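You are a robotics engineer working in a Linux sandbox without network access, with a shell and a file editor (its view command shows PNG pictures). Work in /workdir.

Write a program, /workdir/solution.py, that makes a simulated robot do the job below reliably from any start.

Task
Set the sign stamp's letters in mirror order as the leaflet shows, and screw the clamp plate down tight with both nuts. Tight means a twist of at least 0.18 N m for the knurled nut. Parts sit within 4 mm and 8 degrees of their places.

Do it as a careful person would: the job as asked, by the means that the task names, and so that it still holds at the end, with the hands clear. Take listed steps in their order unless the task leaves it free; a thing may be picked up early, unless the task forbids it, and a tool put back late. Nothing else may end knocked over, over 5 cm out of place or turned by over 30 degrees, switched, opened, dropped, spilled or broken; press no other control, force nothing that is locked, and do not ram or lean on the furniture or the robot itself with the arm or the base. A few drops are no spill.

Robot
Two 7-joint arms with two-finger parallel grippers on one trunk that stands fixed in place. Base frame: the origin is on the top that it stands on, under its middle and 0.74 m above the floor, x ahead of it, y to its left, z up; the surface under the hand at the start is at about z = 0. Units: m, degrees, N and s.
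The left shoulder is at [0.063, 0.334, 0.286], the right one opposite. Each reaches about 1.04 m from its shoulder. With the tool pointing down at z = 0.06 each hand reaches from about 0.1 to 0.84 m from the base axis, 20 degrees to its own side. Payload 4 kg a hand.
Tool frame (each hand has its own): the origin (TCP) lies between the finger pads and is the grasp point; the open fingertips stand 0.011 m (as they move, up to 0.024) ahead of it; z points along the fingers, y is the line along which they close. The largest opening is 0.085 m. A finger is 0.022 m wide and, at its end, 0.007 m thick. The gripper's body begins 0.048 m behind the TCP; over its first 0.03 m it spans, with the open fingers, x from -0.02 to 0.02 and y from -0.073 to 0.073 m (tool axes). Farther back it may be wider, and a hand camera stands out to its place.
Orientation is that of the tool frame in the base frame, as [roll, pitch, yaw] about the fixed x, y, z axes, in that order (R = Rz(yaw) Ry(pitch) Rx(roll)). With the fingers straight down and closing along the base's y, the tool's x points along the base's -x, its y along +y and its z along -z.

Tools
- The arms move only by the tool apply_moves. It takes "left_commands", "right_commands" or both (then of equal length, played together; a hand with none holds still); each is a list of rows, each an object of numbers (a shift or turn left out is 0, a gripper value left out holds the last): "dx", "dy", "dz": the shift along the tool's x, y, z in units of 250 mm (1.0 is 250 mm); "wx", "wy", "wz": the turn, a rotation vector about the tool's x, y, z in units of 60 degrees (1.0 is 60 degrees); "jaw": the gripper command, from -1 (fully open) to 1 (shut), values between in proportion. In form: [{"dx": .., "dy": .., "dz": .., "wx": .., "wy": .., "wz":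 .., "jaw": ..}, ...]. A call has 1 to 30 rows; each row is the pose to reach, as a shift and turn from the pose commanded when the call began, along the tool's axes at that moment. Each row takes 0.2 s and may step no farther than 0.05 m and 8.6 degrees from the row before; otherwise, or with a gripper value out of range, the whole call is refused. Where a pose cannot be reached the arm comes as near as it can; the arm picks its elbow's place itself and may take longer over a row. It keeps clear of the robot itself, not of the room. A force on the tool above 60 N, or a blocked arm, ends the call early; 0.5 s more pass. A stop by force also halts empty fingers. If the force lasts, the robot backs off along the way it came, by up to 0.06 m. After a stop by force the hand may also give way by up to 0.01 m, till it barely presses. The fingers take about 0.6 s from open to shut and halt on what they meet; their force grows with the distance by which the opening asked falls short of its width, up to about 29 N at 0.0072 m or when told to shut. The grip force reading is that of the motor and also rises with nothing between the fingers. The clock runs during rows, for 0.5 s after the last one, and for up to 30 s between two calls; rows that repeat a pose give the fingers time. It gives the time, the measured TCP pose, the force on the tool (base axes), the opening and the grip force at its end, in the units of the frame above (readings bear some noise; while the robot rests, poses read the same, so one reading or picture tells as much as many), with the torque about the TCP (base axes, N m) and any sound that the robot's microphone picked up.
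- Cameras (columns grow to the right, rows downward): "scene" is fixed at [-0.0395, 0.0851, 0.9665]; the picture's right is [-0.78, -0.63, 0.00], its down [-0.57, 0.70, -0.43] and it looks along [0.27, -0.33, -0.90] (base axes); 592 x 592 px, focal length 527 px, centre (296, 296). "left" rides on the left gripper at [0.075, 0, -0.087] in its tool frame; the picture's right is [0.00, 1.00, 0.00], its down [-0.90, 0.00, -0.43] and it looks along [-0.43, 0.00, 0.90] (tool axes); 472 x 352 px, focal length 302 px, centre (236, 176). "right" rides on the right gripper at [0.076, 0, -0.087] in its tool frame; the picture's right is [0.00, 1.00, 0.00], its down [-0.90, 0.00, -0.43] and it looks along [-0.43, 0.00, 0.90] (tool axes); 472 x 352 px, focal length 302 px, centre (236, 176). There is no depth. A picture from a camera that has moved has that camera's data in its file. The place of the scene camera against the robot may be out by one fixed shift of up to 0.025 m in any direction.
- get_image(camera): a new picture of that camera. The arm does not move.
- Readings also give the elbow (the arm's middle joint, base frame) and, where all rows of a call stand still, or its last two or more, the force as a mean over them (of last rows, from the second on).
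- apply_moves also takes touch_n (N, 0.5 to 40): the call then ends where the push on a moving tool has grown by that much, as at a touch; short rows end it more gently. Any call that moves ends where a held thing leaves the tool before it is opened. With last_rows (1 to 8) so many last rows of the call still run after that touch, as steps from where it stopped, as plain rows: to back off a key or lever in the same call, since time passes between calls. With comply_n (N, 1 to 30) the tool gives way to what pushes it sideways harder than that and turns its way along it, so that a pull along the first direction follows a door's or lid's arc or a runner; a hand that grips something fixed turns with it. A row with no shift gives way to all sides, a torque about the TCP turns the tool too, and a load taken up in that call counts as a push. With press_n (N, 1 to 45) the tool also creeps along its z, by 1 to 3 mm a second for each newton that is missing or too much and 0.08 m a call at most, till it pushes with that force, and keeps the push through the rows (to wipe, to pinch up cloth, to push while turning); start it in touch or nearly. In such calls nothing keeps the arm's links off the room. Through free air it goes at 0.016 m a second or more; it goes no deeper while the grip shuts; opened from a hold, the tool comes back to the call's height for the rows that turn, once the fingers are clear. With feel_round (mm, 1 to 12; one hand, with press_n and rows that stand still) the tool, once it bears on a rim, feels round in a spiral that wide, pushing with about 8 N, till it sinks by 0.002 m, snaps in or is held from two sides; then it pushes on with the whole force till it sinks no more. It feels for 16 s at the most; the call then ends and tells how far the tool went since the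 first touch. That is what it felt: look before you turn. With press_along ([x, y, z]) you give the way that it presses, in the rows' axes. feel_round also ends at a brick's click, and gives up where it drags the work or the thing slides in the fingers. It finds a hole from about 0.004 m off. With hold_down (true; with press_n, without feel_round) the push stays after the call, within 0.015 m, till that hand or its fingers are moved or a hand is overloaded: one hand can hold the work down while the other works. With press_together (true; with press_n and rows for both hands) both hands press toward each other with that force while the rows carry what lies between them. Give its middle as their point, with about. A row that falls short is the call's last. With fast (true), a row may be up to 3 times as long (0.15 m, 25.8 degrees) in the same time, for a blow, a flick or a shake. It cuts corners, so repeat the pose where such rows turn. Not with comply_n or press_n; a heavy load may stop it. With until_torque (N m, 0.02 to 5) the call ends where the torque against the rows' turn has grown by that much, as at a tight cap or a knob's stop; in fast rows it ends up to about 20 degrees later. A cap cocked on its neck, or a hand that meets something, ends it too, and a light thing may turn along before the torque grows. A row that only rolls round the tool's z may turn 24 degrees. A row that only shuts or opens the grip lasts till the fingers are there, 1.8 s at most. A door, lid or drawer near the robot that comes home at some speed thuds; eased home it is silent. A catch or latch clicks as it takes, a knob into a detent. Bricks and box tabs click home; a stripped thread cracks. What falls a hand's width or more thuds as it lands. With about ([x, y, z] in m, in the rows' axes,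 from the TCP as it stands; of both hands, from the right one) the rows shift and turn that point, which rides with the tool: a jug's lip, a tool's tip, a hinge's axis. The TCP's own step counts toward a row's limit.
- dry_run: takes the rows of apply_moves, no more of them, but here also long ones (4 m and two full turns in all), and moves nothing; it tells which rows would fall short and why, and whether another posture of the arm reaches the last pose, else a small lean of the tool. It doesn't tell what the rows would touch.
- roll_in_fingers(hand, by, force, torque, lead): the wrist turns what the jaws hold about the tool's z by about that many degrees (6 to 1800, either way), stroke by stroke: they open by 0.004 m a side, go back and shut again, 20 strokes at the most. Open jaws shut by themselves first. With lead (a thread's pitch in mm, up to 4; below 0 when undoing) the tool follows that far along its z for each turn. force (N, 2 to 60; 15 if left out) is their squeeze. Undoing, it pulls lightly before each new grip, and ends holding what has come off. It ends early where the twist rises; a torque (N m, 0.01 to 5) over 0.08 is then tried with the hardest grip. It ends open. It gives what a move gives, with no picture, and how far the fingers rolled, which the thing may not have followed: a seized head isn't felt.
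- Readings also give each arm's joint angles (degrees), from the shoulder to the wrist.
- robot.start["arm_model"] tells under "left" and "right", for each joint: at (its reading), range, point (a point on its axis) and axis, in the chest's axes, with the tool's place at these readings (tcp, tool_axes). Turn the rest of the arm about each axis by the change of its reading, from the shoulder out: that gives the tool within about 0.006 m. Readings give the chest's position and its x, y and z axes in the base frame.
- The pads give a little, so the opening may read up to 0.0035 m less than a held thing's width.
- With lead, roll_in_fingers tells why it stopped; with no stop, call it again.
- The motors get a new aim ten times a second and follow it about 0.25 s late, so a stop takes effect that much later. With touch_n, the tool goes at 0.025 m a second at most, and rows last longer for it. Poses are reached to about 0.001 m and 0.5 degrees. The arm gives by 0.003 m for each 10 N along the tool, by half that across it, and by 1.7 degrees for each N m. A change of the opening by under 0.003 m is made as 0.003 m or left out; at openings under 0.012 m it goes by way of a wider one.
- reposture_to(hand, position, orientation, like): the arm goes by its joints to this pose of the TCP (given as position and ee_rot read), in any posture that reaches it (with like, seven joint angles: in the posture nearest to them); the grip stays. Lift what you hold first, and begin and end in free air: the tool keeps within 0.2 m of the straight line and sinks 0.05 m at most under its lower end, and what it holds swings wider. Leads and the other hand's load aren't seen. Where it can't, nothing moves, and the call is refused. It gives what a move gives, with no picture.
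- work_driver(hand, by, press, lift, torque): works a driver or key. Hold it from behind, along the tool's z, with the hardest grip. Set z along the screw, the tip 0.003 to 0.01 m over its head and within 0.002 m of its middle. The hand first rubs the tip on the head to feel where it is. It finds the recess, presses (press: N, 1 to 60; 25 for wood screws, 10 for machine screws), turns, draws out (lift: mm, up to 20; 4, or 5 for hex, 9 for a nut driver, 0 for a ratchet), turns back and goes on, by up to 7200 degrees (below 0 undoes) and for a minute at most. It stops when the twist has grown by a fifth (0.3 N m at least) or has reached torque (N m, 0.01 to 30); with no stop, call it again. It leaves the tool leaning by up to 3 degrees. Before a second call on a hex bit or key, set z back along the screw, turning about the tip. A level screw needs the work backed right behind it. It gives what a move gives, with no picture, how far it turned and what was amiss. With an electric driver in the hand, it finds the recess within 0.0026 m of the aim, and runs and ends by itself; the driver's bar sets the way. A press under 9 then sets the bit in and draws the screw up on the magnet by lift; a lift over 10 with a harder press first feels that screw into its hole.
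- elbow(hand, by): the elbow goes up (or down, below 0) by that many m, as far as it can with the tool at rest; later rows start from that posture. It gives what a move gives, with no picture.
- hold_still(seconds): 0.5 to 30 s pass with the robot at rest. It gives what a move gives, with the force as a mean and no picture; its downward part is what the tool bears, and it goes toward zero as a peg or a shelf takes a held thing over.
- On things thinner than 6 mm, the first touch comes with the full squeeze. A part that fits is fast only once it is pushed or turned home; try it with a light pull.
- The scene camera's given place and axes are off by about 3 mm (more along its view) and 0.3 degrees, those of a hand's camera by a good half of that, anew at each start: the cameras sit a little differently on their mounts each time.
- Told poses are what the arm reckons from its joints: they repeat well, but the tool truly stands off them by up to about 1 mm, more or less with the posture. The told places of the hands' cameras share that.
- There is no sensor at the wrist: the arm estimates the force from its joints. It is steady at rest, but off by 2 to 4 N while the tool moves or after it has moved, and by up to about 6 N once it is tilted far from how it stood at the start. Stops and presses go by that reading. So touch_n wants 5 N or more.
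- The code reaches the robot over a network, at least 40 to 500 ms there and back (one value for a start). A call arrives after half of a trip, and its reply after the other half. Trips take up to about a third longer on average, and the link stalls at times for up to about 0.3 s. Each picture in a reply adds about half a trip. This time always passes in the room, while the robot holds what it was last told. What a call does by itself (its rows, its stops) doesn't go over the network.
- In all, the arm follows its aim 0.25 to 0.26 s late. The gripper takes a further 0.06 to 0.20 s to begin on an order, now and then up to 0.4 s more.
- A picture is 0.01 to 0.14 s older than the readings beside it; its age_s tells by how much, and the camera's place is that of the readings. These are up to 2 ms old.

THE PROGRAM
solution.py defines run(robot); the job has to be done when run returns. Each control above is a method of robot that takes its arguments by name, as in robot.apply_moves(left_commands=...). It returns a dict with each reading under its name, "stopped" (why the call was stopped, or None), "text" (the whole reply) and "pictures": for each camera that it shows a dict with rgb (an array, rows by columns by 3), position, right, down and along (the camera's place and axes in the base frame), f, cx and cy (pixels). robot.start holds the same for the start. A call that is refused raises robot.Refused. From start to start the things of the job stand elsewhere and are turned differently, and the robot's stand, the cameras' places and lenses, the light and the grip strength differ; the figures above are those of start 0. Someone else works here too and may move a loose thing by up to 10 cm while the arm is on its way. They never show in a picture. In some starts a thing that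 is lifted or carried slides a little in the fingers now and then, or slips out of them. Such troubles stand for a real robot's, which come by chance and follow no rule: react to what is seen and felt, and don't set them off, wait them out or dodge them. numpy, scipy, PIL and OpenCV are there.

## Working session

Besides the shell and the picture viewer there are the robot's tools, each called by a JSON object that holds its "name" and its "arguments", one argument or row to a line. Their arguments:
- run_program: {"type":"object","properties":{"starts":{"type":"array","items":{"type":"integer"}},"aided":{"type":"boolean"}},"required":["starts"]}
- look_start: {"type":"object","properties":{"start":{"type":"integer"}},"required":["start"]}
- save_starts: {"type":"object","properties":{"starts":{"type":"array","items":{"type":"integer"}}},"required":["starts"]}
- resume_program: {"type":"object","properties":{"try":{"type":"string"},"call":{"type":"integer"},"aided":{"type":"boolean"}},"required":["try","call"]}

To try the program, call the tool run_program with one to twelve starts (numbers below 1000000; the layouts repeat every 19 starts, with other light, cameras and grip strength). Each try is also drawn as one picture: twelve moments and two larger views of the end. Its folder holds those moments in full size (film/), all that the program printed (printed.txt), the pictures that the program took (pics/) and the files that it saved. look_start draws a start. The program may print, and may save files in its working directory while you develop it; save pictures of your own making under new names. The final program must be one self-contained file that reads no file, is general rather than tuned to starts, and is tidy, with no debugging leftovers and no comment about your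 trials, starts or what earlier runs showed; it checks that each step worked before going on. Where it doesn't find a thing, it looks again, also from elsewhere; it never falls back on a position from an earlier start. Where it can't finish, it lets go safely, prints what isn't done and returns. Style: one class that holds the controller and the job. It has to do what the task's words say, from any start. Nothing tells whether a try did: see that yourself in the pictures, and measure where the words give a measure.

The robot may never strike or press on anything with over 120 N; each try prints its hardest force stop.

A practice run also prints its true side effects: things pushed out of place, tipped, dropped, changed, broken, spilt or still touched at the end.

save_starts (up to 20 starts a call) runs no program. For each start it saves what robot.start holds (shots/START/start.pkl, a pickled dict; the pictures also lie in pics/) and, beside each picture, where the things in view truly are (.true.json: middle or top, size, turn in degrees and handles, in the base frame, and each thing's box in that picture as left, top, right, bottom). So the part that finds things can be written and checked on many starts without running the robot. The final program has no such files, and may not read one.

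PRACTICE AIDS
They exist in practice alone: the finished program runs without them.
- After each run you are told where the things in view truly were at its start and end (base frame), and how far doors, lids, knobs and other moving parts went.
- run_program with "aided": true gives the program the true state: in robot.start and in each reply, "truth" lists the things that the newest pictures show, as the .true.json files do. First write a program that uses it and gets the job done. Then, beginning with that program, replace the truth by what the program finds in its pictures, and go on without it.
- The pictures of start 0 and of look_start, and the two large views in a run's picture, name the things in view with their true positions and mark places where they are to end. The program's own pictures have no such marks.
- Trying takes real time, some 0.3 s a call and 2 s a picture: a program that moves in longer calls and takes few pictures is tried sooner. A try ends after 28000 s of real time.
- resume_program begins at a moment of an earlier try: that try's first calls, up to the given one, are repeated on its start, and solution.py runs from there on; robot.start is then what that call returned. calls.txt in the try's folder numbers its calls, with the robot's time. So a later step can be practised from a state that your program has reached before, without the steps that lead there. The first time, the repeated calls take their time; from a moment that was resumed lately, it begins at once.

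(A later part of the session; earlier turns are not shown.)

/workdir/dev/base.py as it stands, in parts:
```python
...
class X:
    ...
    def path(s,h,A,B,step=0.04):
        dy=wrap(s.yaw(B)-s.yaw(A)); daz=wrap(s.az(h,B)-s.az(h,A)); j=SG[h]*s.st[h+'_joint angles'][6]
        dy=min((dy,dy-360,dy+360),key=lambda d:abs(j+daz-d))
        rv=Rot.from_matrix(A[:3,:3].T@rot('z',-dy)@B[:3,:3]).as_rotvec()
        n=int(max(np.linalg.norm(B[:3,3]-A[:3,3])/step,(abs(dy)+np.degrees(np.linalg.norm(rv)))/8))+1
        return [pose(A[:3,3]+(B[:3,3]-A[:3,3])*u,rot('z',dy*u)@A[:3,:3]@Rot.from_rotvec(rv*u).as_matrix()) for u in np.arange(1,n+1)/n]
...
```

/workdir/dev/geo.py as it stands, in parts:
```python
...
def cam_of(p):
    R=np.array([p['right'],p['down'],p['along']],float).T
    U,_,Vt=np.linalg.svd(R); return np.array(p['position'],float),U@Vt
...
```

```bash
cd /workdir; cut -c1-230 runs/005_start0/printed.txt | head -48
```

```text
repo left t 4.3 p [0.2997, 0.5501, 0.35] err [-0.3  0.1  0. ] [ 0.1  0.1 -0.2] j [-38.1, 1.8, 5.0, 96.7, -0.3, 81.4, 132.9] w 0.0853 0.0 F [-1.5, -0.2, 0.0] [0.01, -0.34, -0.01] None {}
repo right t 8.5 p [0.3504, -0.4, 0.2001] err [0.4 0.  0.1] [-0.1 -0.2 -0.2] j [-24.7, 7.5, -12.0, 120.7, 1.8, 52.0, -78.1] w 0.0853 0.0 F [0.4, 0.7, 0.8] [-0.08, 0.21, 0.14] None {}
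fing right t 10.1 p [0.3497, -0.4917, 0.0936] err [-0.3 -0.5  0.2] [-0.1 -0.2 -0.1] j [-35.9, 24.1, -8.3, 124.7, 6.2, 31.8, -66.8] w 0.0853 0.0 F [0.0, 1.8, 0.5] [-0.11, -0.02, 0.31] None {}
jaw 0.0820 right t 11.5 p [0.3497, -0.4915, 0.0937] err [-0.3 -0.3  0.3] [-0.1 -0.1 -0.1] j [-35.8, 24.1, -8.2, 124.7, 6.2, 31.7, -66.9] w 0.0825 0.2 F [0.0, 1.8, 0.5] [-0.1, 0.0, 0.31] None {}
jaw 0.0700 right t 12.9 p [0.3497, -0.4915, 0.0936] err [-0.3 -0.3  0.2] [-0.1 -0.1 -0.1] j [-35.8, 24.1, -8.2, 124.7, 6.2, 31.7, -66.9] w 0.0704 0.1 F [-0.1, 1.8, 0.5] [-0.08, -0.02, 0.33] None {}
jaw 0.0500 right t 14.2 p [0.3497, -0.4915, 0.0936] err [-0.3 -0.3  0.2] [-0.1 -0.1 -0.1] j [-35.8, 24.1, -8.2, 124.7, 6.2, 31.7, -66.9] w 0.0504 0.0 F [-0.1, 1.8, 0.3] [-0.12, -0.01, 0.34] None {}
jaw 0.0400 right t 15.3 p [0.3497, -0.4915, 0.0936] err [-0.3 -0.3  0.2] [-0.1 -0.1 -0.1] j [-35.8, 24.1, -8.2, 124.7, 6.2, 31.7, -66.9] w 0.0405 0.0 F [0.0, 1.8, 0.6] [-0.11, -0.01, 0.33] None {}
jaw 0.0300 right t 16.5 p [0.3497, -0.4915, 0.0936] err [-0.3 -0.3  0.2] [-0.1 -0.1 -0.1] j [-35.8, 24.1, -8.2, 124.7, 6.2, 31.7, -66.9] w 0.0304 0.1 F [-0.1, 1.8, 0.5] [-0.09, -0.02, 0.34] None {}
jaw 0.0220 right t 17.6 p [0.3497, -0.4914, 0.0936] err [-0.3 -0.2  0.2] [-0.1 -0.1 -0.1] j [-35.8, 24.1, -8.2, 124.7, 6.2, 31.7, -66.9] w 0.0224 0.0 F [0.0, 1.9, 0.5] [-0.08, -0.01, 0.34] None {}
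jaw 0.0000 right t 19.0 p [0.3497, -0.4915, 0.0936] err [-0.3 -0.3  0.2] [-0.1 -0.1 -0.1] j [-35.8, 24.1, -8.2, 124.7, 6.2, 31.7, -66.9] w 0.0 22.0 F [0.0, 1.9, 0.5] [-0.12, 0.0, 0.32] None {}
jaw 0.0850 right t 21.0 p [0.3497, -0.4915, 0.0936] err [-0.3 -0.3  0.2] [-0.1 -0.1 -0.1] j [-35.8, 24.1, -8.2, 124.7, 6.2, 31.7, -66.9] w 0.0853 0.0 F [0.0, 1.8, 0.6] [-0.11, 0.0, 0.34] None {}
bed right t 24.3 p [0.3104, -0.1491, 0.1474] err [ 0.4 -0.7 -0.1] [-0.1  0.  -0.1] j [21.4, 15.2, -17.1, 124.3, 6.6, 41.3, -132.8] w 0.0853 0.0 F [0.3, 0.7, 0.8] [-0.01, 0.06, 0.25] None {}
bed right t 25.8 p [0.3098, -0.0923, 0.1474] err [-0.2 -1.2  0. ] [ 0.  0. -0.] j [48.5, 31.9, -10.5, 102.2, 19.5, 69.5, -159.1] w 0.0853 0.1 F [-0.1, 2.2, 0.1] [-0.31, 0.11, 0.3] None {}
bed right t 29.2 p [0.3285, -0.1416, 0.1473] err [ 0.2  0.2 -0.2] [ 0.  -0.1  0.1] j [15.5, 18.1, -23.9, 121.0, 10.5, 42.8, -96.1] w 0.0853 0.1 F [0.7, -0.2, 0.0] [-0.07, 0.12, 0.13] None {}
bed right t 31.4 p [0.3249, -0.12, 0.1196] err [-0.6  0.  -0.8] [-0.1  0.  -0.1] j [11.5, 25.1, -35.1, 121.3, 22.4, 40.0, -61.4] w 0.0853 0.0 F [0.0, 1.2, 1.2] [-0.15, 0.0, 0.34] None {}
bed right t 33.4 p [0.2807, -0.1193, 0.1171] err [-0.1  0.7 -0.3] [ 0.2 -0.  -0. ] j [65.0, 15.8, -1.7, 143.0, 66.9, 25.3, -129.0] w 0.0853 0.2 F [-0.4, 0.0, 0.7] [0.1, 0.27, -0.08] None {}
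bed right t 36.5 p [0.3281, -0.0975, 0.1471] err [-0.2  0.7 -0.4] [ 0.3 -0.2 -0.2] j [2.2, 29.0, -52.7, 115.6, 29.8, 50.1, -21.2] w 0.0853 0.0 F [0.1, 1.1, -0.5] [-0.15, 0.03, 0.14] None {}
bed right t 38.4 p [0.3099, -0.0915, 0.1473] err [-0.1  0.1 -0.2] [-0.   0.  -0.1] j [-1.0, 32.5, -63.0, 117.4, 37.0, 52.8, 7.8] w 0.0853 0.0 F [1.3, 0.8, 0.3] [0.05, 0.24, 0.2] None {}
bed right t 40.0 p [0.3096, -0.1491, 0.1476] err [-0.4 -0.2  0.2] [-0.2  0.2 -0.1] j [-45.0, 39.0, -81.4, 134.8, 36.6, 28.8, 29.9] w 0.0853 0.1 F [1.2, 1.2, 1.2] [-0.28, 0.02, 0.19] None {}
bed right t 42.7 p [0.2877, -0.1016, 0.1475] err [-0.5  0.1  0. ] [ 0.1  0.1 -0.1] j [-6.9, 39.5, -77.6, 120.9, 46.2, 59.1, 44.6] w 0.0853 0.0 F [0.6, 1.7, -0.3] [-0.01, 0.24, 0.15] None {}
bed right t 44.7 p [0.2942, -0.1198, 0.1196] err [-0.3  0.2 -0.8] [ 0.2 -0.1  0. ] j [-9.5, 49.4, -83.0, 124.6, 57.4, 63.7, 75.3] w 0.0853 0.1 F [-0.4, 2.0, 0.5] [-0.24, -0.03, 0.28] None {}
bed right t 46.2 p [0.3387, -0.1202, 0.1174] err [-0.5 -0.2  0. ] [-0.3  0.1 -0.1] j [-13.2, 66.8, -81.0, 99.7, 43.1, 82.1, 102.0] w 0.0853 0.2 F [0.5, 1.1, 0.5] [-0.13, 0.08, 0.22] None {}
plate right t 47.8 p [0.4076, -0.1249, 0.1317] err [-0.6  0.1  0.3] [ 0.1  0.2 -0. ] j [-14.4, 55.6, -81.0, 107.8, 58.4, 72.9, 94.3] w 0.0853 0.2 F [-0.9, 1.8, -0.2] [-0.29, -0.05, 0.21] None {}
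plate right t 50.1 p [0.4576, -0.1246, 0.13] err [0.5 0.4 0.6] [-0.2  0.1 -0.1] j [-9.4, 70.1, -78.3, 75.1, 45.4, 96.0, 117.4] w 0.0853 0.0 F [-0.2, 1.9, 1.0] [-0.39, -0.21, 0.21] None {}
plate right t 53.4 p [0.4285, -0.1544, 0.1303] err [ 0.5 -0.3  0.9] [-0.  -0.2  0.1] j [-36.7, 47.6, -69.2, 116.1, 35.0, 37.5, 42.6] w 0.0853 0.1 F [0.6, 0.0, 1.7] [-0.11, 0.08, 0.11] None {}
plate right t 55.7 p [0.4279, -0.1059, 0.1301] err [-0.1 -0.7 -1.3] [0.1 0.  0.1] j [-2.6, 40.3, -53.1, 103.2, 38.3, 56.6, 23.5] w 0.0853 0.2 F [-0.3, 0.6, 0.6] [-0.12, -0.05, 0.07] None {}
plate right t 59.7 p [0.4477, -0.1247, 0.1306] err [-0.1  0.3 -0.8] [-0.1 -0.   0.2] j [8.3, 32.9, -28.7, 102.2, 20.0, 50.0, -46.4] w 0.0853 0.1 F [0.0, 1.4, 0.2] [-0.2, 0.0, 0.26] None {}
plate right t 62.8 p [0.4272, -0.1441, 0.1307] err [-0.8  0.7 -0.7] [-0.2  0.1  0. ] j [23.4, 27.0, -4.5, 107.8, 2.8, 45.6, -119.3] w 0.0853 0.1 F [-0.6, 1.0, 0.5] [0.0, 0.03, 0.06] None {}
plate right t 65.1 p [0.4277, -0.0967, 0.129] err [-0.3 -0.8 -0.4] [-0.  -0.2  0.3] j [46.1, 40.2, 2.7, 88.6, 16.9, 69.7, -142.5] w 0.0853 0.1 F [-0.4, 1.9, -0.5] [-0.32, 0.05, 0.16] None {}
R right t 68.2 p [0.348, -0.3268, 0.0855] err [ 0.  -0.5 -0.8] [ 0.   0.1 -0.1] j [-4.5, 21.4, -6.2, 132.9, 5.3, 25.9, -96.0] w 0.0853 0.1 F [-0.5, 1.8, 0.8] [-0.37, 0.02, 0.1] None {}
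R right t 70.2 p [0.347, -0.3263, 0.0864] err [0.2 0.5 0.1] [-0.1  0.2 -0.2] j [-13.5, 22.3, -17.8, 132.8, 15.4, 26.7, -61.7] w 0.0853 0.0 F [0.0, 1.1, 0.1] [-0.06, 0.03, 0.27] None {}
R right t 72.1 p [0.3471, -0.3274, 0.0858] err [ 0.8  0.6 -0.5] [-0.2  0.1  0.1] j [-24.2, 24.6, -31.5, 132.6, 27.4, 28.7, -29.4] w 0.0853 0.1 F [-0.7, 0.3, 1.0] [-0.09, -0.06, 0.09] None {}
R right t 74.1 p [0.347, -0.329, 0.0865] err [0.2 0.2 0.2] [ 0.1  0.1 -0.2] j [-34.2, 28.4, -44.9, 132.1, 38.2, 32.8, 4.7] w 0.0853 0.0 F [0.1, 1.1, 0.4] [-0.16, -0.08, 0.09] None {}
R right t 76.0 p [0.3483, -0.3296, 0.0858] err [ 0.3  0.1 -0.5] [-0.1  0.2  0.2] j [-42.0, 34.1, -57.2, 131.8, 48.5, 38.7, 38.3] w 0.0853 0.1 F [0.4, 1.9, 0.3] [-0.32, 0.13, 0.06] None {}
R right t 78.5 p [0.3499, -0.3287, 0.0862] err [ 0.6  0.4 -0.1] [-0.1  0.2  0. ] j [-47.4, 42.2, -69.3, 131.2, 57.3, 48.1, 78.2] w 0.0853 0.1 F [0.0, 0.1, 0.5] [0.08, 0.03, -0.02] None {}
R right t 80.0 p [0.372, -0.3466, 0.0799] err [1.3 0.4 0.5] [-0.2  0.3 -0.1] j [-54.0, 62.2, -70.6, 108.2, 40.2, 69.7, 106.5] w 0.0853 0.1 F [2.5, 0.5, 1.4] [-0.25, 0.18, 0.35] None {}
R right t 82.2 p [0.3485, -0.3576, 0.0791] err [ 0.5  0.  -0.3] [-0.1 -0.2  0.3] j [-71.6, 51.0, -65.4, 126.5, 34.5, 39.2, 75.0] w 0.0853 0.1 F [1.3, 0.0, 1.8] [-0.26, 0.24, 0.06] None {}
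 right t 85.9 p [0.3006, -0.1497, 0.15] err [0.6 0.3 0. ] [-0.2  0.2  0.3] j [13.3, 15.1, -28.3, 125.2, 11.1, 41.9, -49.3] w 0.0853 0.0 F [0.7, 0.8, 0.6] [-0.16, 0.1, 0.17] None {}
nut right t 87.5 p [0.1909, -0.0886, 0.0759] err [-0.4  0.4 -0.4] [-0.2  0.2  0.2] j [44.9, 23.7, -21.2, 135.4, 21.7, 24.0, -84.5] w 0.0853 0.0 F [0.2, 1.0, 0.2] [-0.11, 0.08, 0.2] None {}
nut right t 89.7 p [0.192, -0.09, 0.0763] err [ 0.1  0.3 -0. ] [-0.1  0.  -0.1] j [32.9, 26.7, -36.5, 135.2, 35.7, 27.4, -48.7] w 0.0853 0.1 F [-0.8, 1.1, 0.9] [-0.19, -0.02, 0.13] None {}
nut right t 91.2 p [0.1865, -0.097, 0.0738] err [12.5 14.7  4.4] [ -0.  -16.5   0.1] j [42.6, 21.7, -26.3, 144.9, 59.3, 13.9, -74.5] w 0.0853 0.1 F [-0.7, 0.5, 0.7] [-0.08, -0.02, -0.1] None {'right hand out of reach, approached a
nut right t 94.2 p [0.179, -0.0596, 0.0674] err [11.6 14.6 -2. ] [-14.8  -3.   -6.8] j [72.8, 38.2, -12.3, 114.5, 26.3, 55.2, -130.9] w 0.0853 0.1 F [-0.1, 2.6, -1.5] [-0.36, 0.19, -0.04] None {}
 right t 96.5 p [0.3347, -0.1096, 0.1851] err [ 34.7  40.4 -14.9] [-12.4 -10.5  -0.1] j [16.0, 30.6, -36.7, 99.0, 18.1, 73.3, -59.0] w 0.0853 0.0 F [-0.5, 2.7, 0.3] [-0.37, 0.04, 0.2] None {}
mast right t 98.5 p [0.1882, 0.0063, 0.2588] err [ 47.7  57.4 -10.2] [-14.7  -5.6   5.1] j [27.2, 30.2, -38.7, 90.7, -5.7, 82.9, -85.7] w 0.0853 0.1 F [-0.1, 1.6, 1.7] [-0.15, 0.04, 0.41] None {}
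mast right t 100.4 p [0.1249, -0.0689, 0.2868] err [50.2 60.6 17.8] [-14.2   5.4   5.6] j [20.3, 1.4, -33.3, 113.4, -19.5, 74.0, -110.0] w 0.0853 0.1 F [1.0, 1.5, 0.7] [-0.08, 0.11, 0.47] None {}
mast right t 102.0 p [0.1758, -0.1179, 0.3621] err [63.8 76.  23.2] [-9.6  5.8 11.6] j [-0.1, -1.1, -10.5, 115.5, -37.1, 94.5, -70.4] w 0.0853 0.0 F [1.8, 0.7, 1.9] [-0.32, -0.06, 0.29] None {}
mast right t 104.1 p [0.2706, -0.0051, 0.3181] err [ 60.2  71.5 -20.8] [-9.9 -5.7 12. ] j [19.6, 40.4, -21.4, 75.5, -28.0, 105.8, -66.7] w 0.0853 0.0 F [0.3, 2.3, 3.0] [-0.3, -0.38, 0.49] None {}
 right t 106.8 p [0.383, -0.0608, 0.1649] err [ 33.   39.2 -35.1] [-12.8 -10.7  -0. ] j [31.3, 36.5, -16.6, 86.8, 11.2, 75.0, -50.8] w 0.0853 0.1 F [-0.3, 1.8, -0.3] [-0.18, 0.15, 0.3] None {}
```

```bash
cd /workdir; cat > dev/show.py <<'E'
import sys,pickle,cv2,numpy as np
def show(V,idx,cols=3,scale=1.3,out='dev/a.png'):
    ims=[]
    for i in idx:
        im=V[i]['rgb'][...,::-1]; im=cv2.resize(im,(int(472*scale),int(352*scale)),interpolation=cv2.INTER_CUBIC)
        cv2.putText(im,f"{i} {V[i].get('tag','')}",(4,14),0,.5,(255,255,0),1); ims.append(im)
    while len(ims)%cols: ims.append(np.zeros_like(ims[0]))
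    cv2.imwrite(out,np.vstack([np.hstack(ims[i:i+cols]) for i in range(0,len(ims),cols)]))
if __name__=='__main__':
    V=pickle.load(open(sys.argv[1]+'/views.pkl','rb'))
    if len(sys.argv)==2: print([(i,v.get('tag')) for i,v in enumerate(V)])
    else: show(V,eval(sys.argv[2]),int(sys.argv[3]),float(sys.argv[4]))
E
python3 dev/show.py runs/005_start0; python3 dev/show.py runs/005_start0 "[0,6,39,40,41,42,43,44,45,46,47,37]" 4 1; grep -o "{'right hand.*" runs/005_start0/printed.txt
```

```text
[(0, 'fing'), (1, 'fing'), (2, 'fing'), (3, 'fing'), (4, 'fing'), (5, 'fing'), (6, 'fing'), (7, 'fing'), (8, 'fing'), (9, 'bed'), (10, 'bed'), (11, 'bed'), (12, 'bed'), (13, 'bed'), (14, 'bed'), (15, 'bed'), (16, 'bed'), (17, 'bed'), (18, 'bed'), (19, 'bed'), (20, 'plate'), (21, 'plate'), (22, 'plate'), (23, 'plate'), (24, 'plate'), (25, 'plate'), (26, 'plate'), (27, 'R'), (28, 'R'), (29, 'R'), (30, 'R'), (31, 'R'), (32, 'R'), (33, 'R'), (34, 'R'), (35, 'nut'), (36, 'nut'), (37, 'nut'), (38, 'nut'), (39, 'mast'), (40, 'mast'), (41, 'mast'), (42, 'mast'), (43, 'hand'), (44, 'hand'), (45, 'hand'), (46, 'hand'), (47, 'hand'), (48, 'scene')]
{'right hand out of reach, approached as far as the arm can': 'row 2 (row 2: joint 4 at its end (1 is at the shoulder); short by 0.005 m and 4.0 degrees)'}
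```

View /workdir/dev/a.png

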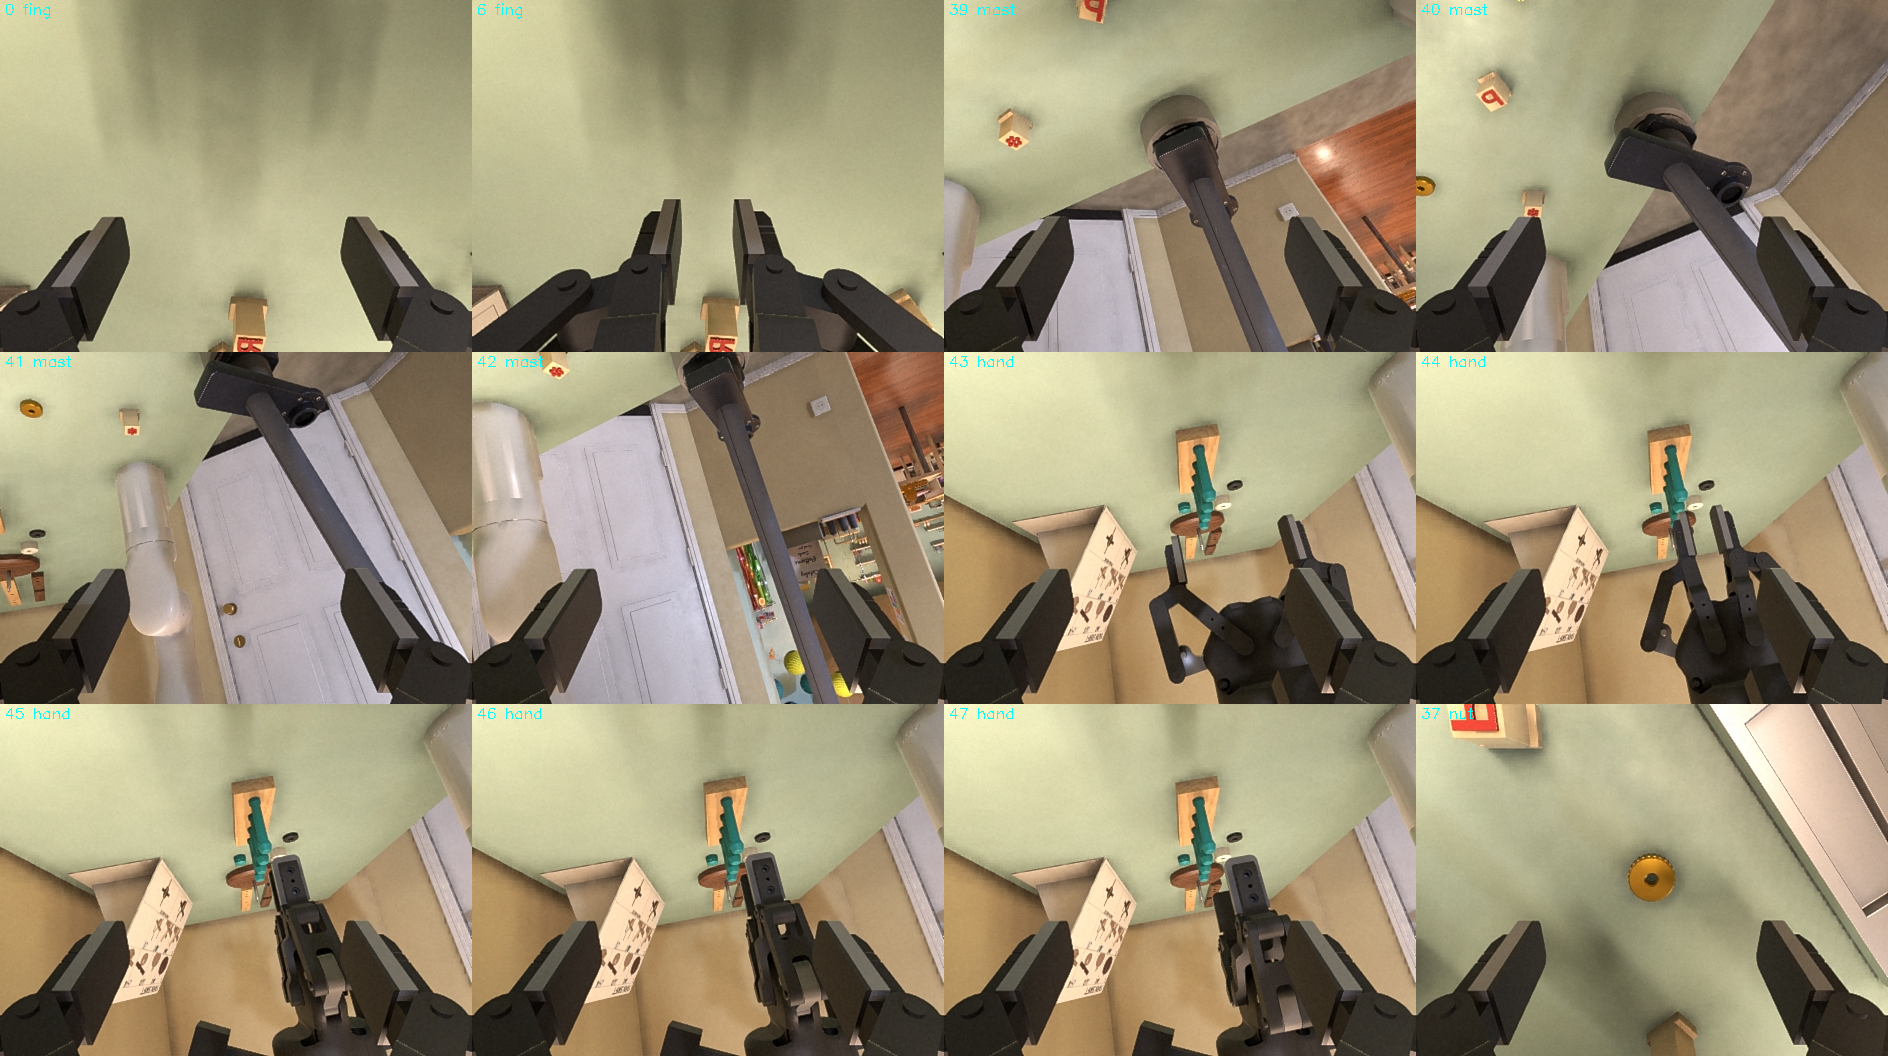

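```bash
cd /workdir; cat > dev/ba.py <<'E'
import sys; sys.path.insert(0,'dev')
from geo import *
from scipy.spatial.transform import Rotation as Rot
from scipy.optimize import least_squares
np.set_printoptions(precision=4,suppress=True,linewidth=200)
def se3(v):
    T=np.eye(4);T[:3,:3]=Rot.from_rotvec(v[3:]).as_matrix();T[:3,3]=v[:3];return T
def camT(p):
    c,R=cam_of(p);T=np.eye(4);T[:3,:3]=R;T[:3,3]=c;return T
def proj(T,X,f=301.7):
    q=(X-T[:3,3])@T[:3,:3]; return np.stack([236+f*q[...,0]/q[...,2],176+f*q[...,1]/q[...,2]],-1)
def edges(img,uv,n,reach,sign=0):
    s=np.arange(-reach-1,reach+1.01,.5); t=np.stack([-n[:,1],n[:,0]],1)
    prof=0
    for k in(-1,0,1):
        P=(uv[:,None]+s[None,:,None]*n[:,None]+k*t[:,None]-.5).astype(np.float32)
        prof=prof+cv2.remap(img,P[...,0],P[...,1],cv2.INTER_CUBIC,borderMode=cv2.BORDER_REPLICATE)/3
    g=prof[:,2:]-prof[:,:-2]; s=s[1:-1]
    g=np.linalg.norm(g,axis=2)/1.7 if g.ndim==3 else np.maximum(g*sign,0)
    pk=(g[:,1:-1]>=g[:,:-2])&(g[:,1:-1]>g[:,2:])
    sc=np.where(pk,g[:,1:-1]*np.exp(-.5*(s[1:-1]/reach)**2),0); i=sc.argmax(1)+1; r=np.arange(len(uv))
    a,b,c=g[r,i-1],g[r,i],g[r,i+1]; off=s[i]+.25*(a-c)/np.minimum(a-2*b+c,-1e-6)
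    return off,np.where(sc.max(1)>0,b,0)
def seg(a,b,n):
    u=(np.arange(n)+1)/(n+1); a=np.array(a,float);b=np.array(b,float); return a+u[:,None]*(b-a),np.tile((b-a)/np.linalg.norm(b-a),(n,1))
def rect(cx,cy,w,h,z,nw,nh):
    c=[(cx-w/2,cy-h/2,z),(cx+w/2,cy-h/2,z),(cx+w/2,cy+h/2,z),(cx-w/2,cy+h/2,z)]
    return [seg(c[k],c[(k+1)%4],(nw,nh)[k%2]) for k in range(4)]
def circ(cx,cy,r,z,n):
    a=np.arange(n)*2*np.pi/n; return [(np.c_[cx+r*np.cos(a),cy+r*np.sin(a),np.full(n,z)],np.c_[-np.sin(a),np.cos(a),0*a])]
def place(P,x,y,yaw): 
    R=Rot.from_euler('z',yaw).as_matrix(); return P@R.T+[x,y,0]
if __name__=='__main__':
  V=pickle.load(open('runs/005_start0/views.pkl','rb'))[9:27]
  D=dict(bx=.31,by=-.12,byaw=np.radians(-92),L=.244,W=.09,H=.018,pl=.123,pw=.032,py=.021,py2=-.021,px=0,pz=.012,sx=.102,sx2=-.102,sr=.003,sz=.037,
       cx=.428,cy=-.125,cyaw=np.radians(-93),CL=.232,CW=.082,CH=.02,wl=.123,ww=.024,wy=.021,wy2=-.021,hx=.102,hr=.0037,f=301.7)
  K=list(D)
  def model(d):
    G=[]
    def add(parts,kind,o):
        for P,t in parts: G.append((place(P,*o),place(t,0,0,o[2]),kind))
    o=(d['bx'],d['by'],d['byaw'])
    add(rect(0,0,d['L'],d['W'],d['H'],30,12),'top',o)
    for y in(d['py'],d['py2']):
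        add(rect(d['px'],y,d['pl'],d['pw'],d['H'],16,5),'far',o); add(rect(d['px'],y,d['pl'],d['pw'],d['pz'],16,5),'farfloor',o)
    add(rect(0,0,d['L'],d['W'],0,30,12),'near',o)
    add(circ(d['sx'],0,d['sr'],d['sz'],12)+circ(d['sx2'],0,d['sr'],d['sz'],12),'stud',o)
    o=(d['cx'],d['cy'],d['cyaw'])
    add(rect(0,0,d['CL'],d['CW'],d['CH'],30,12),'farouter',o)
    add(rect(0,0,d['CL'],d['CW'],d['CH']-.006,30,12),'near',o)
    for y in(d['wy'],d['wy2']): add(rect(0,y,d['wl'],d['ww'],d['CH'],16,5),'wnear',o); add(rect(0,y,d['wl'],d['ww'],d['CH']-.006,16,5),'wfar',o)
    add(circ(d['hx'],0,d['hr'],d['CH'],12)+circ(-d['hx'],0,d['hr'],d['CH'],12),'hole',o)
    return np.vstack([g[0] for g in G]),np.vstack([g[1] for g in G]),np.concatenate([[g[2]]*len(g[0]) for g in G])
  x=np.r_[[D[k] for k in K],np.zeros(6+6*len(V))]; nk=len(K)
  cams=lambda x:[camT(v)@se3(x[nk:nk+6])@se3(x[nk+6+6*i:nk+12+6*i]) for i,v in enumerate(V)]
  fm=cv2.dilate((pickle.load(open('runs/005_start0/views.pkl','rb'))[0]['rgb'][...,1]<100).astype(np.uint8),np.ones((9,9)));fm[:205]=0;fm[:,140:330]=0
  for reach in(5,3,2,1.5,1.5):
    d=dict(zip(K,x));P,t,kind=model(d);obs=[]
    for v,T in zip(V,cams(x)):
        uv=proj(T,P,d['f']);e=proj(T,P+t*1e-4,d['f'])-uv;e/=np.linalg.norm(e,axis=1)[:,None];n=np.c_[-e[:,1],e[:,0]]
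        out=np.c_[t[:,1],-t[:,0],0*t[:,0]]; ray=T[:3,3]-P; facing=(out*ray).sum(1)/ray[:,2]
        ok=(uv[:,0]>5)&(uv[:,0]<467)&(uv[:,1]>5)&(uv[:,1]<347)
        ok&=~fm[np.clip(uv[:,1].astype(int),0,351),np.clip(uv[:,0].astype(int),0,471)].astype(bool)
        ok&=np.where(np.isin(kind,['far','farfloor']),facing<-.35,True)&np.where(kind=='near',facing>.2,True)&np.where(kind=='farouter',facing<0,True)&np.where(kind=='wnear',facing>0,True)&np.where(kind=='wfar',facing<0,True)&np.where(kind=='top',abs(facing)>.1,True)
        off,g=edges(v['rgb'].astype(np.float32),uv,n,reach); ok&=g>8
        obs.append((ok,uv+off[:,None]*n,n))
    def res(x,raw=False):
        d=dict(zip(K,x));P=model(d)[0]
        r=[((proj(T,P[ok],d['f'])-m[ok])*n[ok]).sum(1) for (ok,m,n),T in zip(obs,cams(x))]
        if raw: return r
        return np.r_[np.concatenate(r),x[nk:nk+6]/np.r_[[.002]*3,[.003]*3]*.3,x[nk+6:]/np.tile(np.r_[[.0004]*3,[.001]*3],len(V))*.3,(d['f']-301.7)*3]
    x=least_squares(res,x,loss='cauchy',f_scale=.4,x_scale='jac',max_nfev=10).x
    r=np.concatenate(res(x,True)); kk=np.concatenate([kind[o[0]] for o in obs]); print(reach,np.median(abs(r)),{k:(int((kk==k).sum()),round(float(np.median(r[kk==k])),2),round(float(np.median(abs(r[kk==k]))),2)) for k in map(str,set(kk))})
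  print({k:round(float(v)*(57.296 if 'yaw' in k else 1 if k=='f' else 1e3),2) for k,v in zip(K,x)}); print('mount',x[nk:nk+3]*1e3,np.degrees(x[nk+3:nk+6])); print((x[nk+6:].reshape(-1,6)*[1e3,1e3,1e3,57,57,57]).std(0))
  pickle.dump((x[nk:nk+6],dict(zip(K,x))),open('dev/ba.pkl','wb'))
  ims=[]
  for i in (0,3,7,11):
    im=cv2.resize(V[i]['rgb'],None,fx=2,fy=2,interpolation=cv2.INTER_CUBIC); uv=proj(cams(x)[i],model(dict(zip(K,x)))[0])
    for u in uv[obs[i][0]]: cv2.circle(im,(int((u[0]*2-.5)*16),int((u[1]*2-.5)*16)),14,(255,0,0),-1,cv2.LINE_AA,4)
    ims.append(im)
  cv2.imwrite('dev/a.png',np.vstack([np.hstack(ims[:2]),np.hstack(ims[2:])])[...,::-1])
E
time python3 dev/ba.py
```

```text
5 0.5381091362793012 {'farfloor': (333, -0.06, 0.39), 'wnear': (510, -0.05, 0.39), 'wfar': (689, -0.41, 1.54), 'top': (1113, -0.05, 0.31), 'stud': (250, 0.24, 1.11), 'far': (345, 0.43, 0.53), 'hole': (252, 0.47, 0.89), 'farouter': (768, 0.01, 0.24), 'near': (510, 0.15, 1.48)}
3 0.260566361423295 {'farfloor': (330, -0.05, 0.21), 'wnear': (490, 0.04, 0.32), 'wfar': (635, -0.16, 0.81), 'top': (1019, -0.01, 0.19), 'stud': (288, -0.01, 0.59), 'far': (262, 0.03, 0.22), 'hole': (260, 0.05, 0.27), 'farouter': (736, 0.01, 0.15), 'near': (496, 0.48, 1.15)}
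2 0.19630296245704928 {'farfloor': (332, -0.01, 0.21), 'wnear': (476, 0.05, 0.23), 'wfar': (604, -0.07, 0.39), 'top': (1001, -0.01, 0.15), 'stud': (269, 0.0, 0.42), 'far': (209, 0.0, 0.12), 'hole': (257, 0.01, 0.2), 'farouter': (724, -0.0, 0.14), 'near': (433, 0.02, 0.26)}
1.5 0.1594006714353171 {'farfloor': (332, 0.0, 0.16), 'wnear': (460, 0.03, 0.19), 'wfar': (556, -0.05, 0.24), 'top': (988, 0.0, 0.13), 'stud': (264, -0.01, 0.34), 'far': (209, 0.01, 0.11), 'hole': (252, 0.01, 0.13), 'farouter': (724, 0.01, 0.13), 'near': (415, 0.06, 0.21)}
1.5 0.15398203099157803 {'farfloor': (339, 0.01, 0.16), 'wnear': (444, 0.02, 0.19), 'wfar': (562, -0.04, 0.26), 'top': (968, -0.0, 0.12), 'stud': (258, 0.01, 0.31), 'far': (211, 0.01, 0.1), 'hole': (253, 0.03, 0.14), 'farouter': (724, 0.01, 0.11), 'near': (414, 0.03, 0.22)}
{'bx': 309.95, 'by': -120.22, 'byaw': -91.82, 'L': 243.77, 'W': 89.77, 'H': 18.87, 'pl': 130.75, 'pw': 30.84, 'py': 20.8, 'py2': -21.41, 'px': -0.23, 'pz': 11.59, 'sx': 99.95, 'sx2': -100.2, 'sr': 2.03, 'sz': 37.41, 'cx': 427.77, 'cy': -125.36, 'cyaw': -92.96, 'CL': 232.14, 'CW': 81.94, 'CH': 20.34, 'wl': 125.87, 'ww': 23.74, 'wy': 21.06, 'wy2': -21.13, 'hx': 100.08, 'hr': 3.5, 'f': 300.43}
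mount [0.0459 3.1621 2.0207] [0.11   0.0689 0.0313]
[0.5054 0.8693 1.2276 0.2194 0.0697 0.0477]
real	0m15.677s
user	0m21.186s
sys	0m0.192s
```

```bash
cd /workdir; sed -i "s/H=.018,pl=.123,pw=.032/H=.018,pl=.124,pw=.031/; s/sx=.102,sx2=-.102/sx=.1,sx2=-.1/; s/wl=.123/wl=.126/; s/hx=.102/hx=.1/; s/(d\['f'\]-301.7)\*3/(d['f']-301.7)*300/; s/for reach in(5,3,2,1.5,1.5)/for reach in(5,3,3,2,2,2,1.5,1.5)/; s/x=np.r_\[\[D\[k\] for k in K\],np.zeros(6+6\*len(V))\]; nk=len(K)/x=np.r_[[D[k] for k in K],np.zeros(6+6*len(V))]; nk=len(K); x[nk+1]=.002/" dev/ba.py; python3 dev/ba.py | tail -4
```

```text
1.5 0.14204693553613779 {'far': (330, 0.02, 0.1), 'stud': (296, 0.01, 0.29), 'farfloor': (334, -0.01, 0.11), 'wfar': (561, -0.04, 0.27), 'near': (379, 0.06, 0.28), 'wnear': (472, 0.02, 0.16), 'top': (1106, -0.0, 0.12), 'hole': (271, 0.03, 0.13), 'farouter': (787, 0.01, 0.11)}
{'bx': 309.88, 'by': -120.24, 'byaw': -91.85, 'L': 244.17, 'W': 89.92, 'H': 19.08, 'pl': 121.72, 'pw': 31.04, 'py': 20.87, 'py2': -21.33, 'px': -0.18, 'pz': 11.78, 'sx': 100.06, 'sx2': -100.38, 'sr': 2.03, 'sz': 37.71, 'cx': 427.84, 'cy': -125.44, 'cyaw': -92.99, 'CL': 232.36, 'CW': 82.0, 'CH': 20.67, 'wl': 126.04, 'ww': 23.8, 'wy': 21.08, 'wy2': -21.18, 'hx': 100.18, 'hr': 3.49, 'f': 301.7}
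mount [0.0483 3.076  0.6065] [0.0569 0.0752 0.0644]
[0.3378 0.2359 0.1881 0.0829 0.0623 0.041 ]
```

View /workdir/dev/a.png

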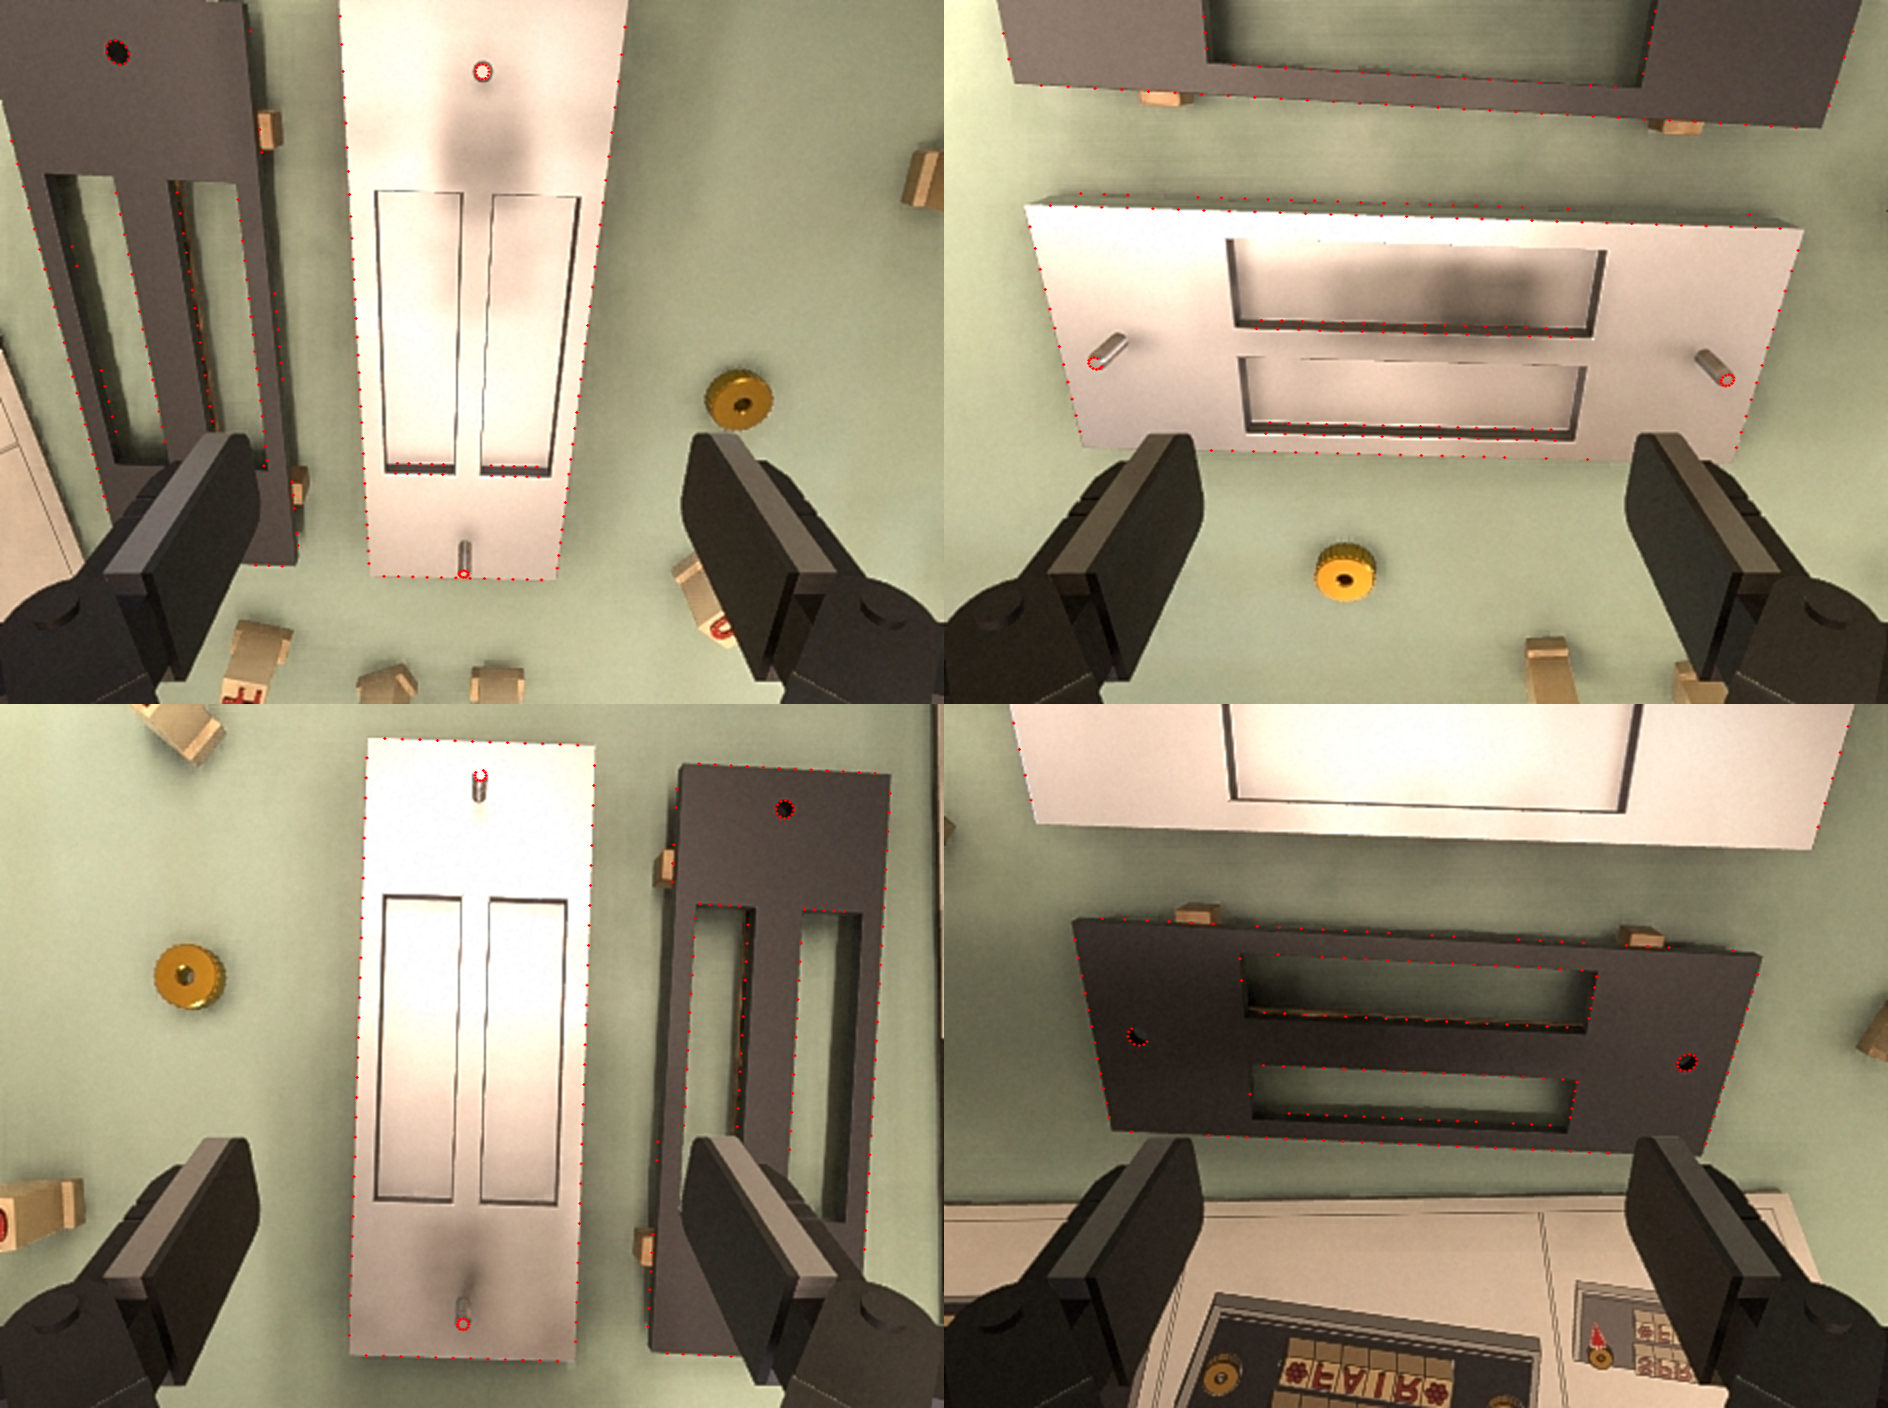

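```bash
cd /workdir; cat > dev/ba2.py <<'E'
import sys; sys.path.insert(0,'dev')
from ba import *
V=pickle.load(open('runs/005_start0/views.pkl','rb'))[27:35]
mount,_=pickle.load(open('dev/ba.pkl','rb'))
D=dict(x1=.339,y1=-.358,a1=np.radians(-96),x2=.357,y2=-.298,a2=np.radians(45),w=.02,d=.022,h=.0355,fd=.030,fh=.006,z0=0.0005)
K=list(D);nk=len(K)
def box_edges(w,d,z0,z1):
    E=[]
    c=[(-w/2,-d/2),(w/2,-d/2),(w/2,d/2),(-w/2,d/2)]
    for k in range(4):
        a,b=c[k],c[(k+1)%4]
        E+=[seg((*a,z1),(*b,z1),8),seg((*a,z0),(*b,z0),8),seg((*a,z0),(*a,z1),8 if z1-z0>.01 else 2)]
    return E
def model(d):
    E=box_edges(d['w'],d['d'],d['fh'],d['h'])+box_edges(d['w'],d['fd'],d['z0'],d['fh'])
    P=np.vstack([e[0] for e in E]);t=np.vstack([e[1] for e in E])
    return P,t
def visible(P,c,d):
    ok=np.ones(len(P),bool)
    for lo,hi in (((-d['w']/2,-d['d']/2,0),(d['w']/2,d['d']/2,d['h'])),((-d['w']/2,-d['fd']/2,d['z0']),(d['w']/2,d['fd']/2,d['fh'])),((-.008,-.009,0.03),(.008,.009,.0375))):
        lo=np.array(lo)+1e-5;hi=np.array(hi)-1e-5;r=c-P
        a=(lo-P)/r;b=(hi-P)/r; ok&=~(np.maximum(np.minimum(a,b).max(1),0)<np.maximum(a,b).min(1))
    return ok&~((abs(abs(P[:,0])-d['w']/2)<1e-6)&(abs(P[:,2]-d['fh'])<1e-6)&(abs(P[:,1])<d['d']/2))
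x=np.r_[[D[k] for k in K],np.zeros(3*len(V))]
cams=lambda x:[camT(v)@se3(mount)@se3(np.r_[x[nk+3*i:nk+3+3*i],0,0,0]) for i,v in enumerate(V)]
for reach in(3,3,2,2,1.5,1.5):
    d=dict(zip(K,x));P0,t0=model(d);obs=[]
    for i,(v,T) in enumerate(zip(V,cams(x))):
      for s in '12':
        o=(d['x'+s],d['y'+s],d['a'+s]);P=place(P0,*o);t=place(t0,0,0,o[2])
        uv=proj(T,P);e=proj(T,P+t*1e-4)-uv;e/=np.linalg.norm(e,axis=1)[:,None];n=np.c_[-e[:,1],e[:,0]]
        ok=visible(P0,place(T[:3,3]-[o[0],o[1],0],0,0,-o[2]),d)
        off,g=edges(v['rgb'].astype(np.float32),uv,n,reach); ok&=g>6
        obs.append((i,s,ok,uv+off[:,None]*n,n))
    def res(x):
        d=dict(zip(K,x));P=model(d)[0];C=cams(x)
        return np.concatenate([((proj(C[i],place(P[ok],d['x'+s],d['y'+s],d['a'+s]))-m[ok])*n[ok]).sum(1) for i,s,ok,m,n in obs]+[x[nk:]/.0004*.3])
    x=least_squares(res,x,loss='cauchy',f_scale=.4,x_scale='jac',max_nfev=10).x
print(np.median(abs(res(x))),{k:round(float(v)*(57.296 if k[0]=='a' else 1e3),2) for k,v in zip(K,x)})
d=dict(zip(K,x));ims=[]
for i,s,ok,m,n in obs:
    uv=proj(cams(x)[i],place(model(d)[0],d['x'+s],d['y'+s],d['a'+s]));c=uv.mean(0).astype(int)-45
    im=cv2.resize(V[i]['rgb'][c[1]:c[1]+90,c[0]:c[0]+90],None,fx=4,fy=4,interpolation=cv2.INTER_CUBIC)
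    for u in uv[ok]-c: cv2.circle(im,(int((u[0]*4-.5)*16),int((u[1]*4-.5)*16)),14,(0,0,255),-1,cv2.LINE_AA,4)
    ims.append(im)
cv2.imwrite('dev/a.png',np.vstack([np.hstack(ims[k:k+4]) for k in(0,4,12)])[...,::-1])
E
python3 dev/ba2.py; fc-list | grep -i -E "liberation|arial|arimo" | head; find / -iname "*liberation*" -o -iname "*arimo*" 2>/dev/null | head -5
```

```text
Traceback (most recent call last):
  File "/workdir/dev/ba2.py", line 38, in <module>
    x=least_squares(res,x,loss='cauchy',f_scale=.4,x_scale='jac',max_nfev=10).x
      ~~~~~~~~~~~~~^^^^^^^^^^^^^^^^^^^^^^^^^^^^^^^^^^^^^^^^^^^^^^^^^^^^^^^^^^
  File "/workdir/dev/ba2.py", line 37, in res
    return np.concatenate([((proj(C[i],place(P[ok],d['x'+s],d['y'+s],d['a'+s]))-m[ok])*n[ok]).sum(1) for i,s,ok,m,n in obs]+[x[nk:]/.0004*.3])
                                             ~^^^^
IndexError: boolean index did not match indexed array along axis 0; size of axis is 192 but size of corresponding boolean axis is 168
bash: fc-list: command not found
```

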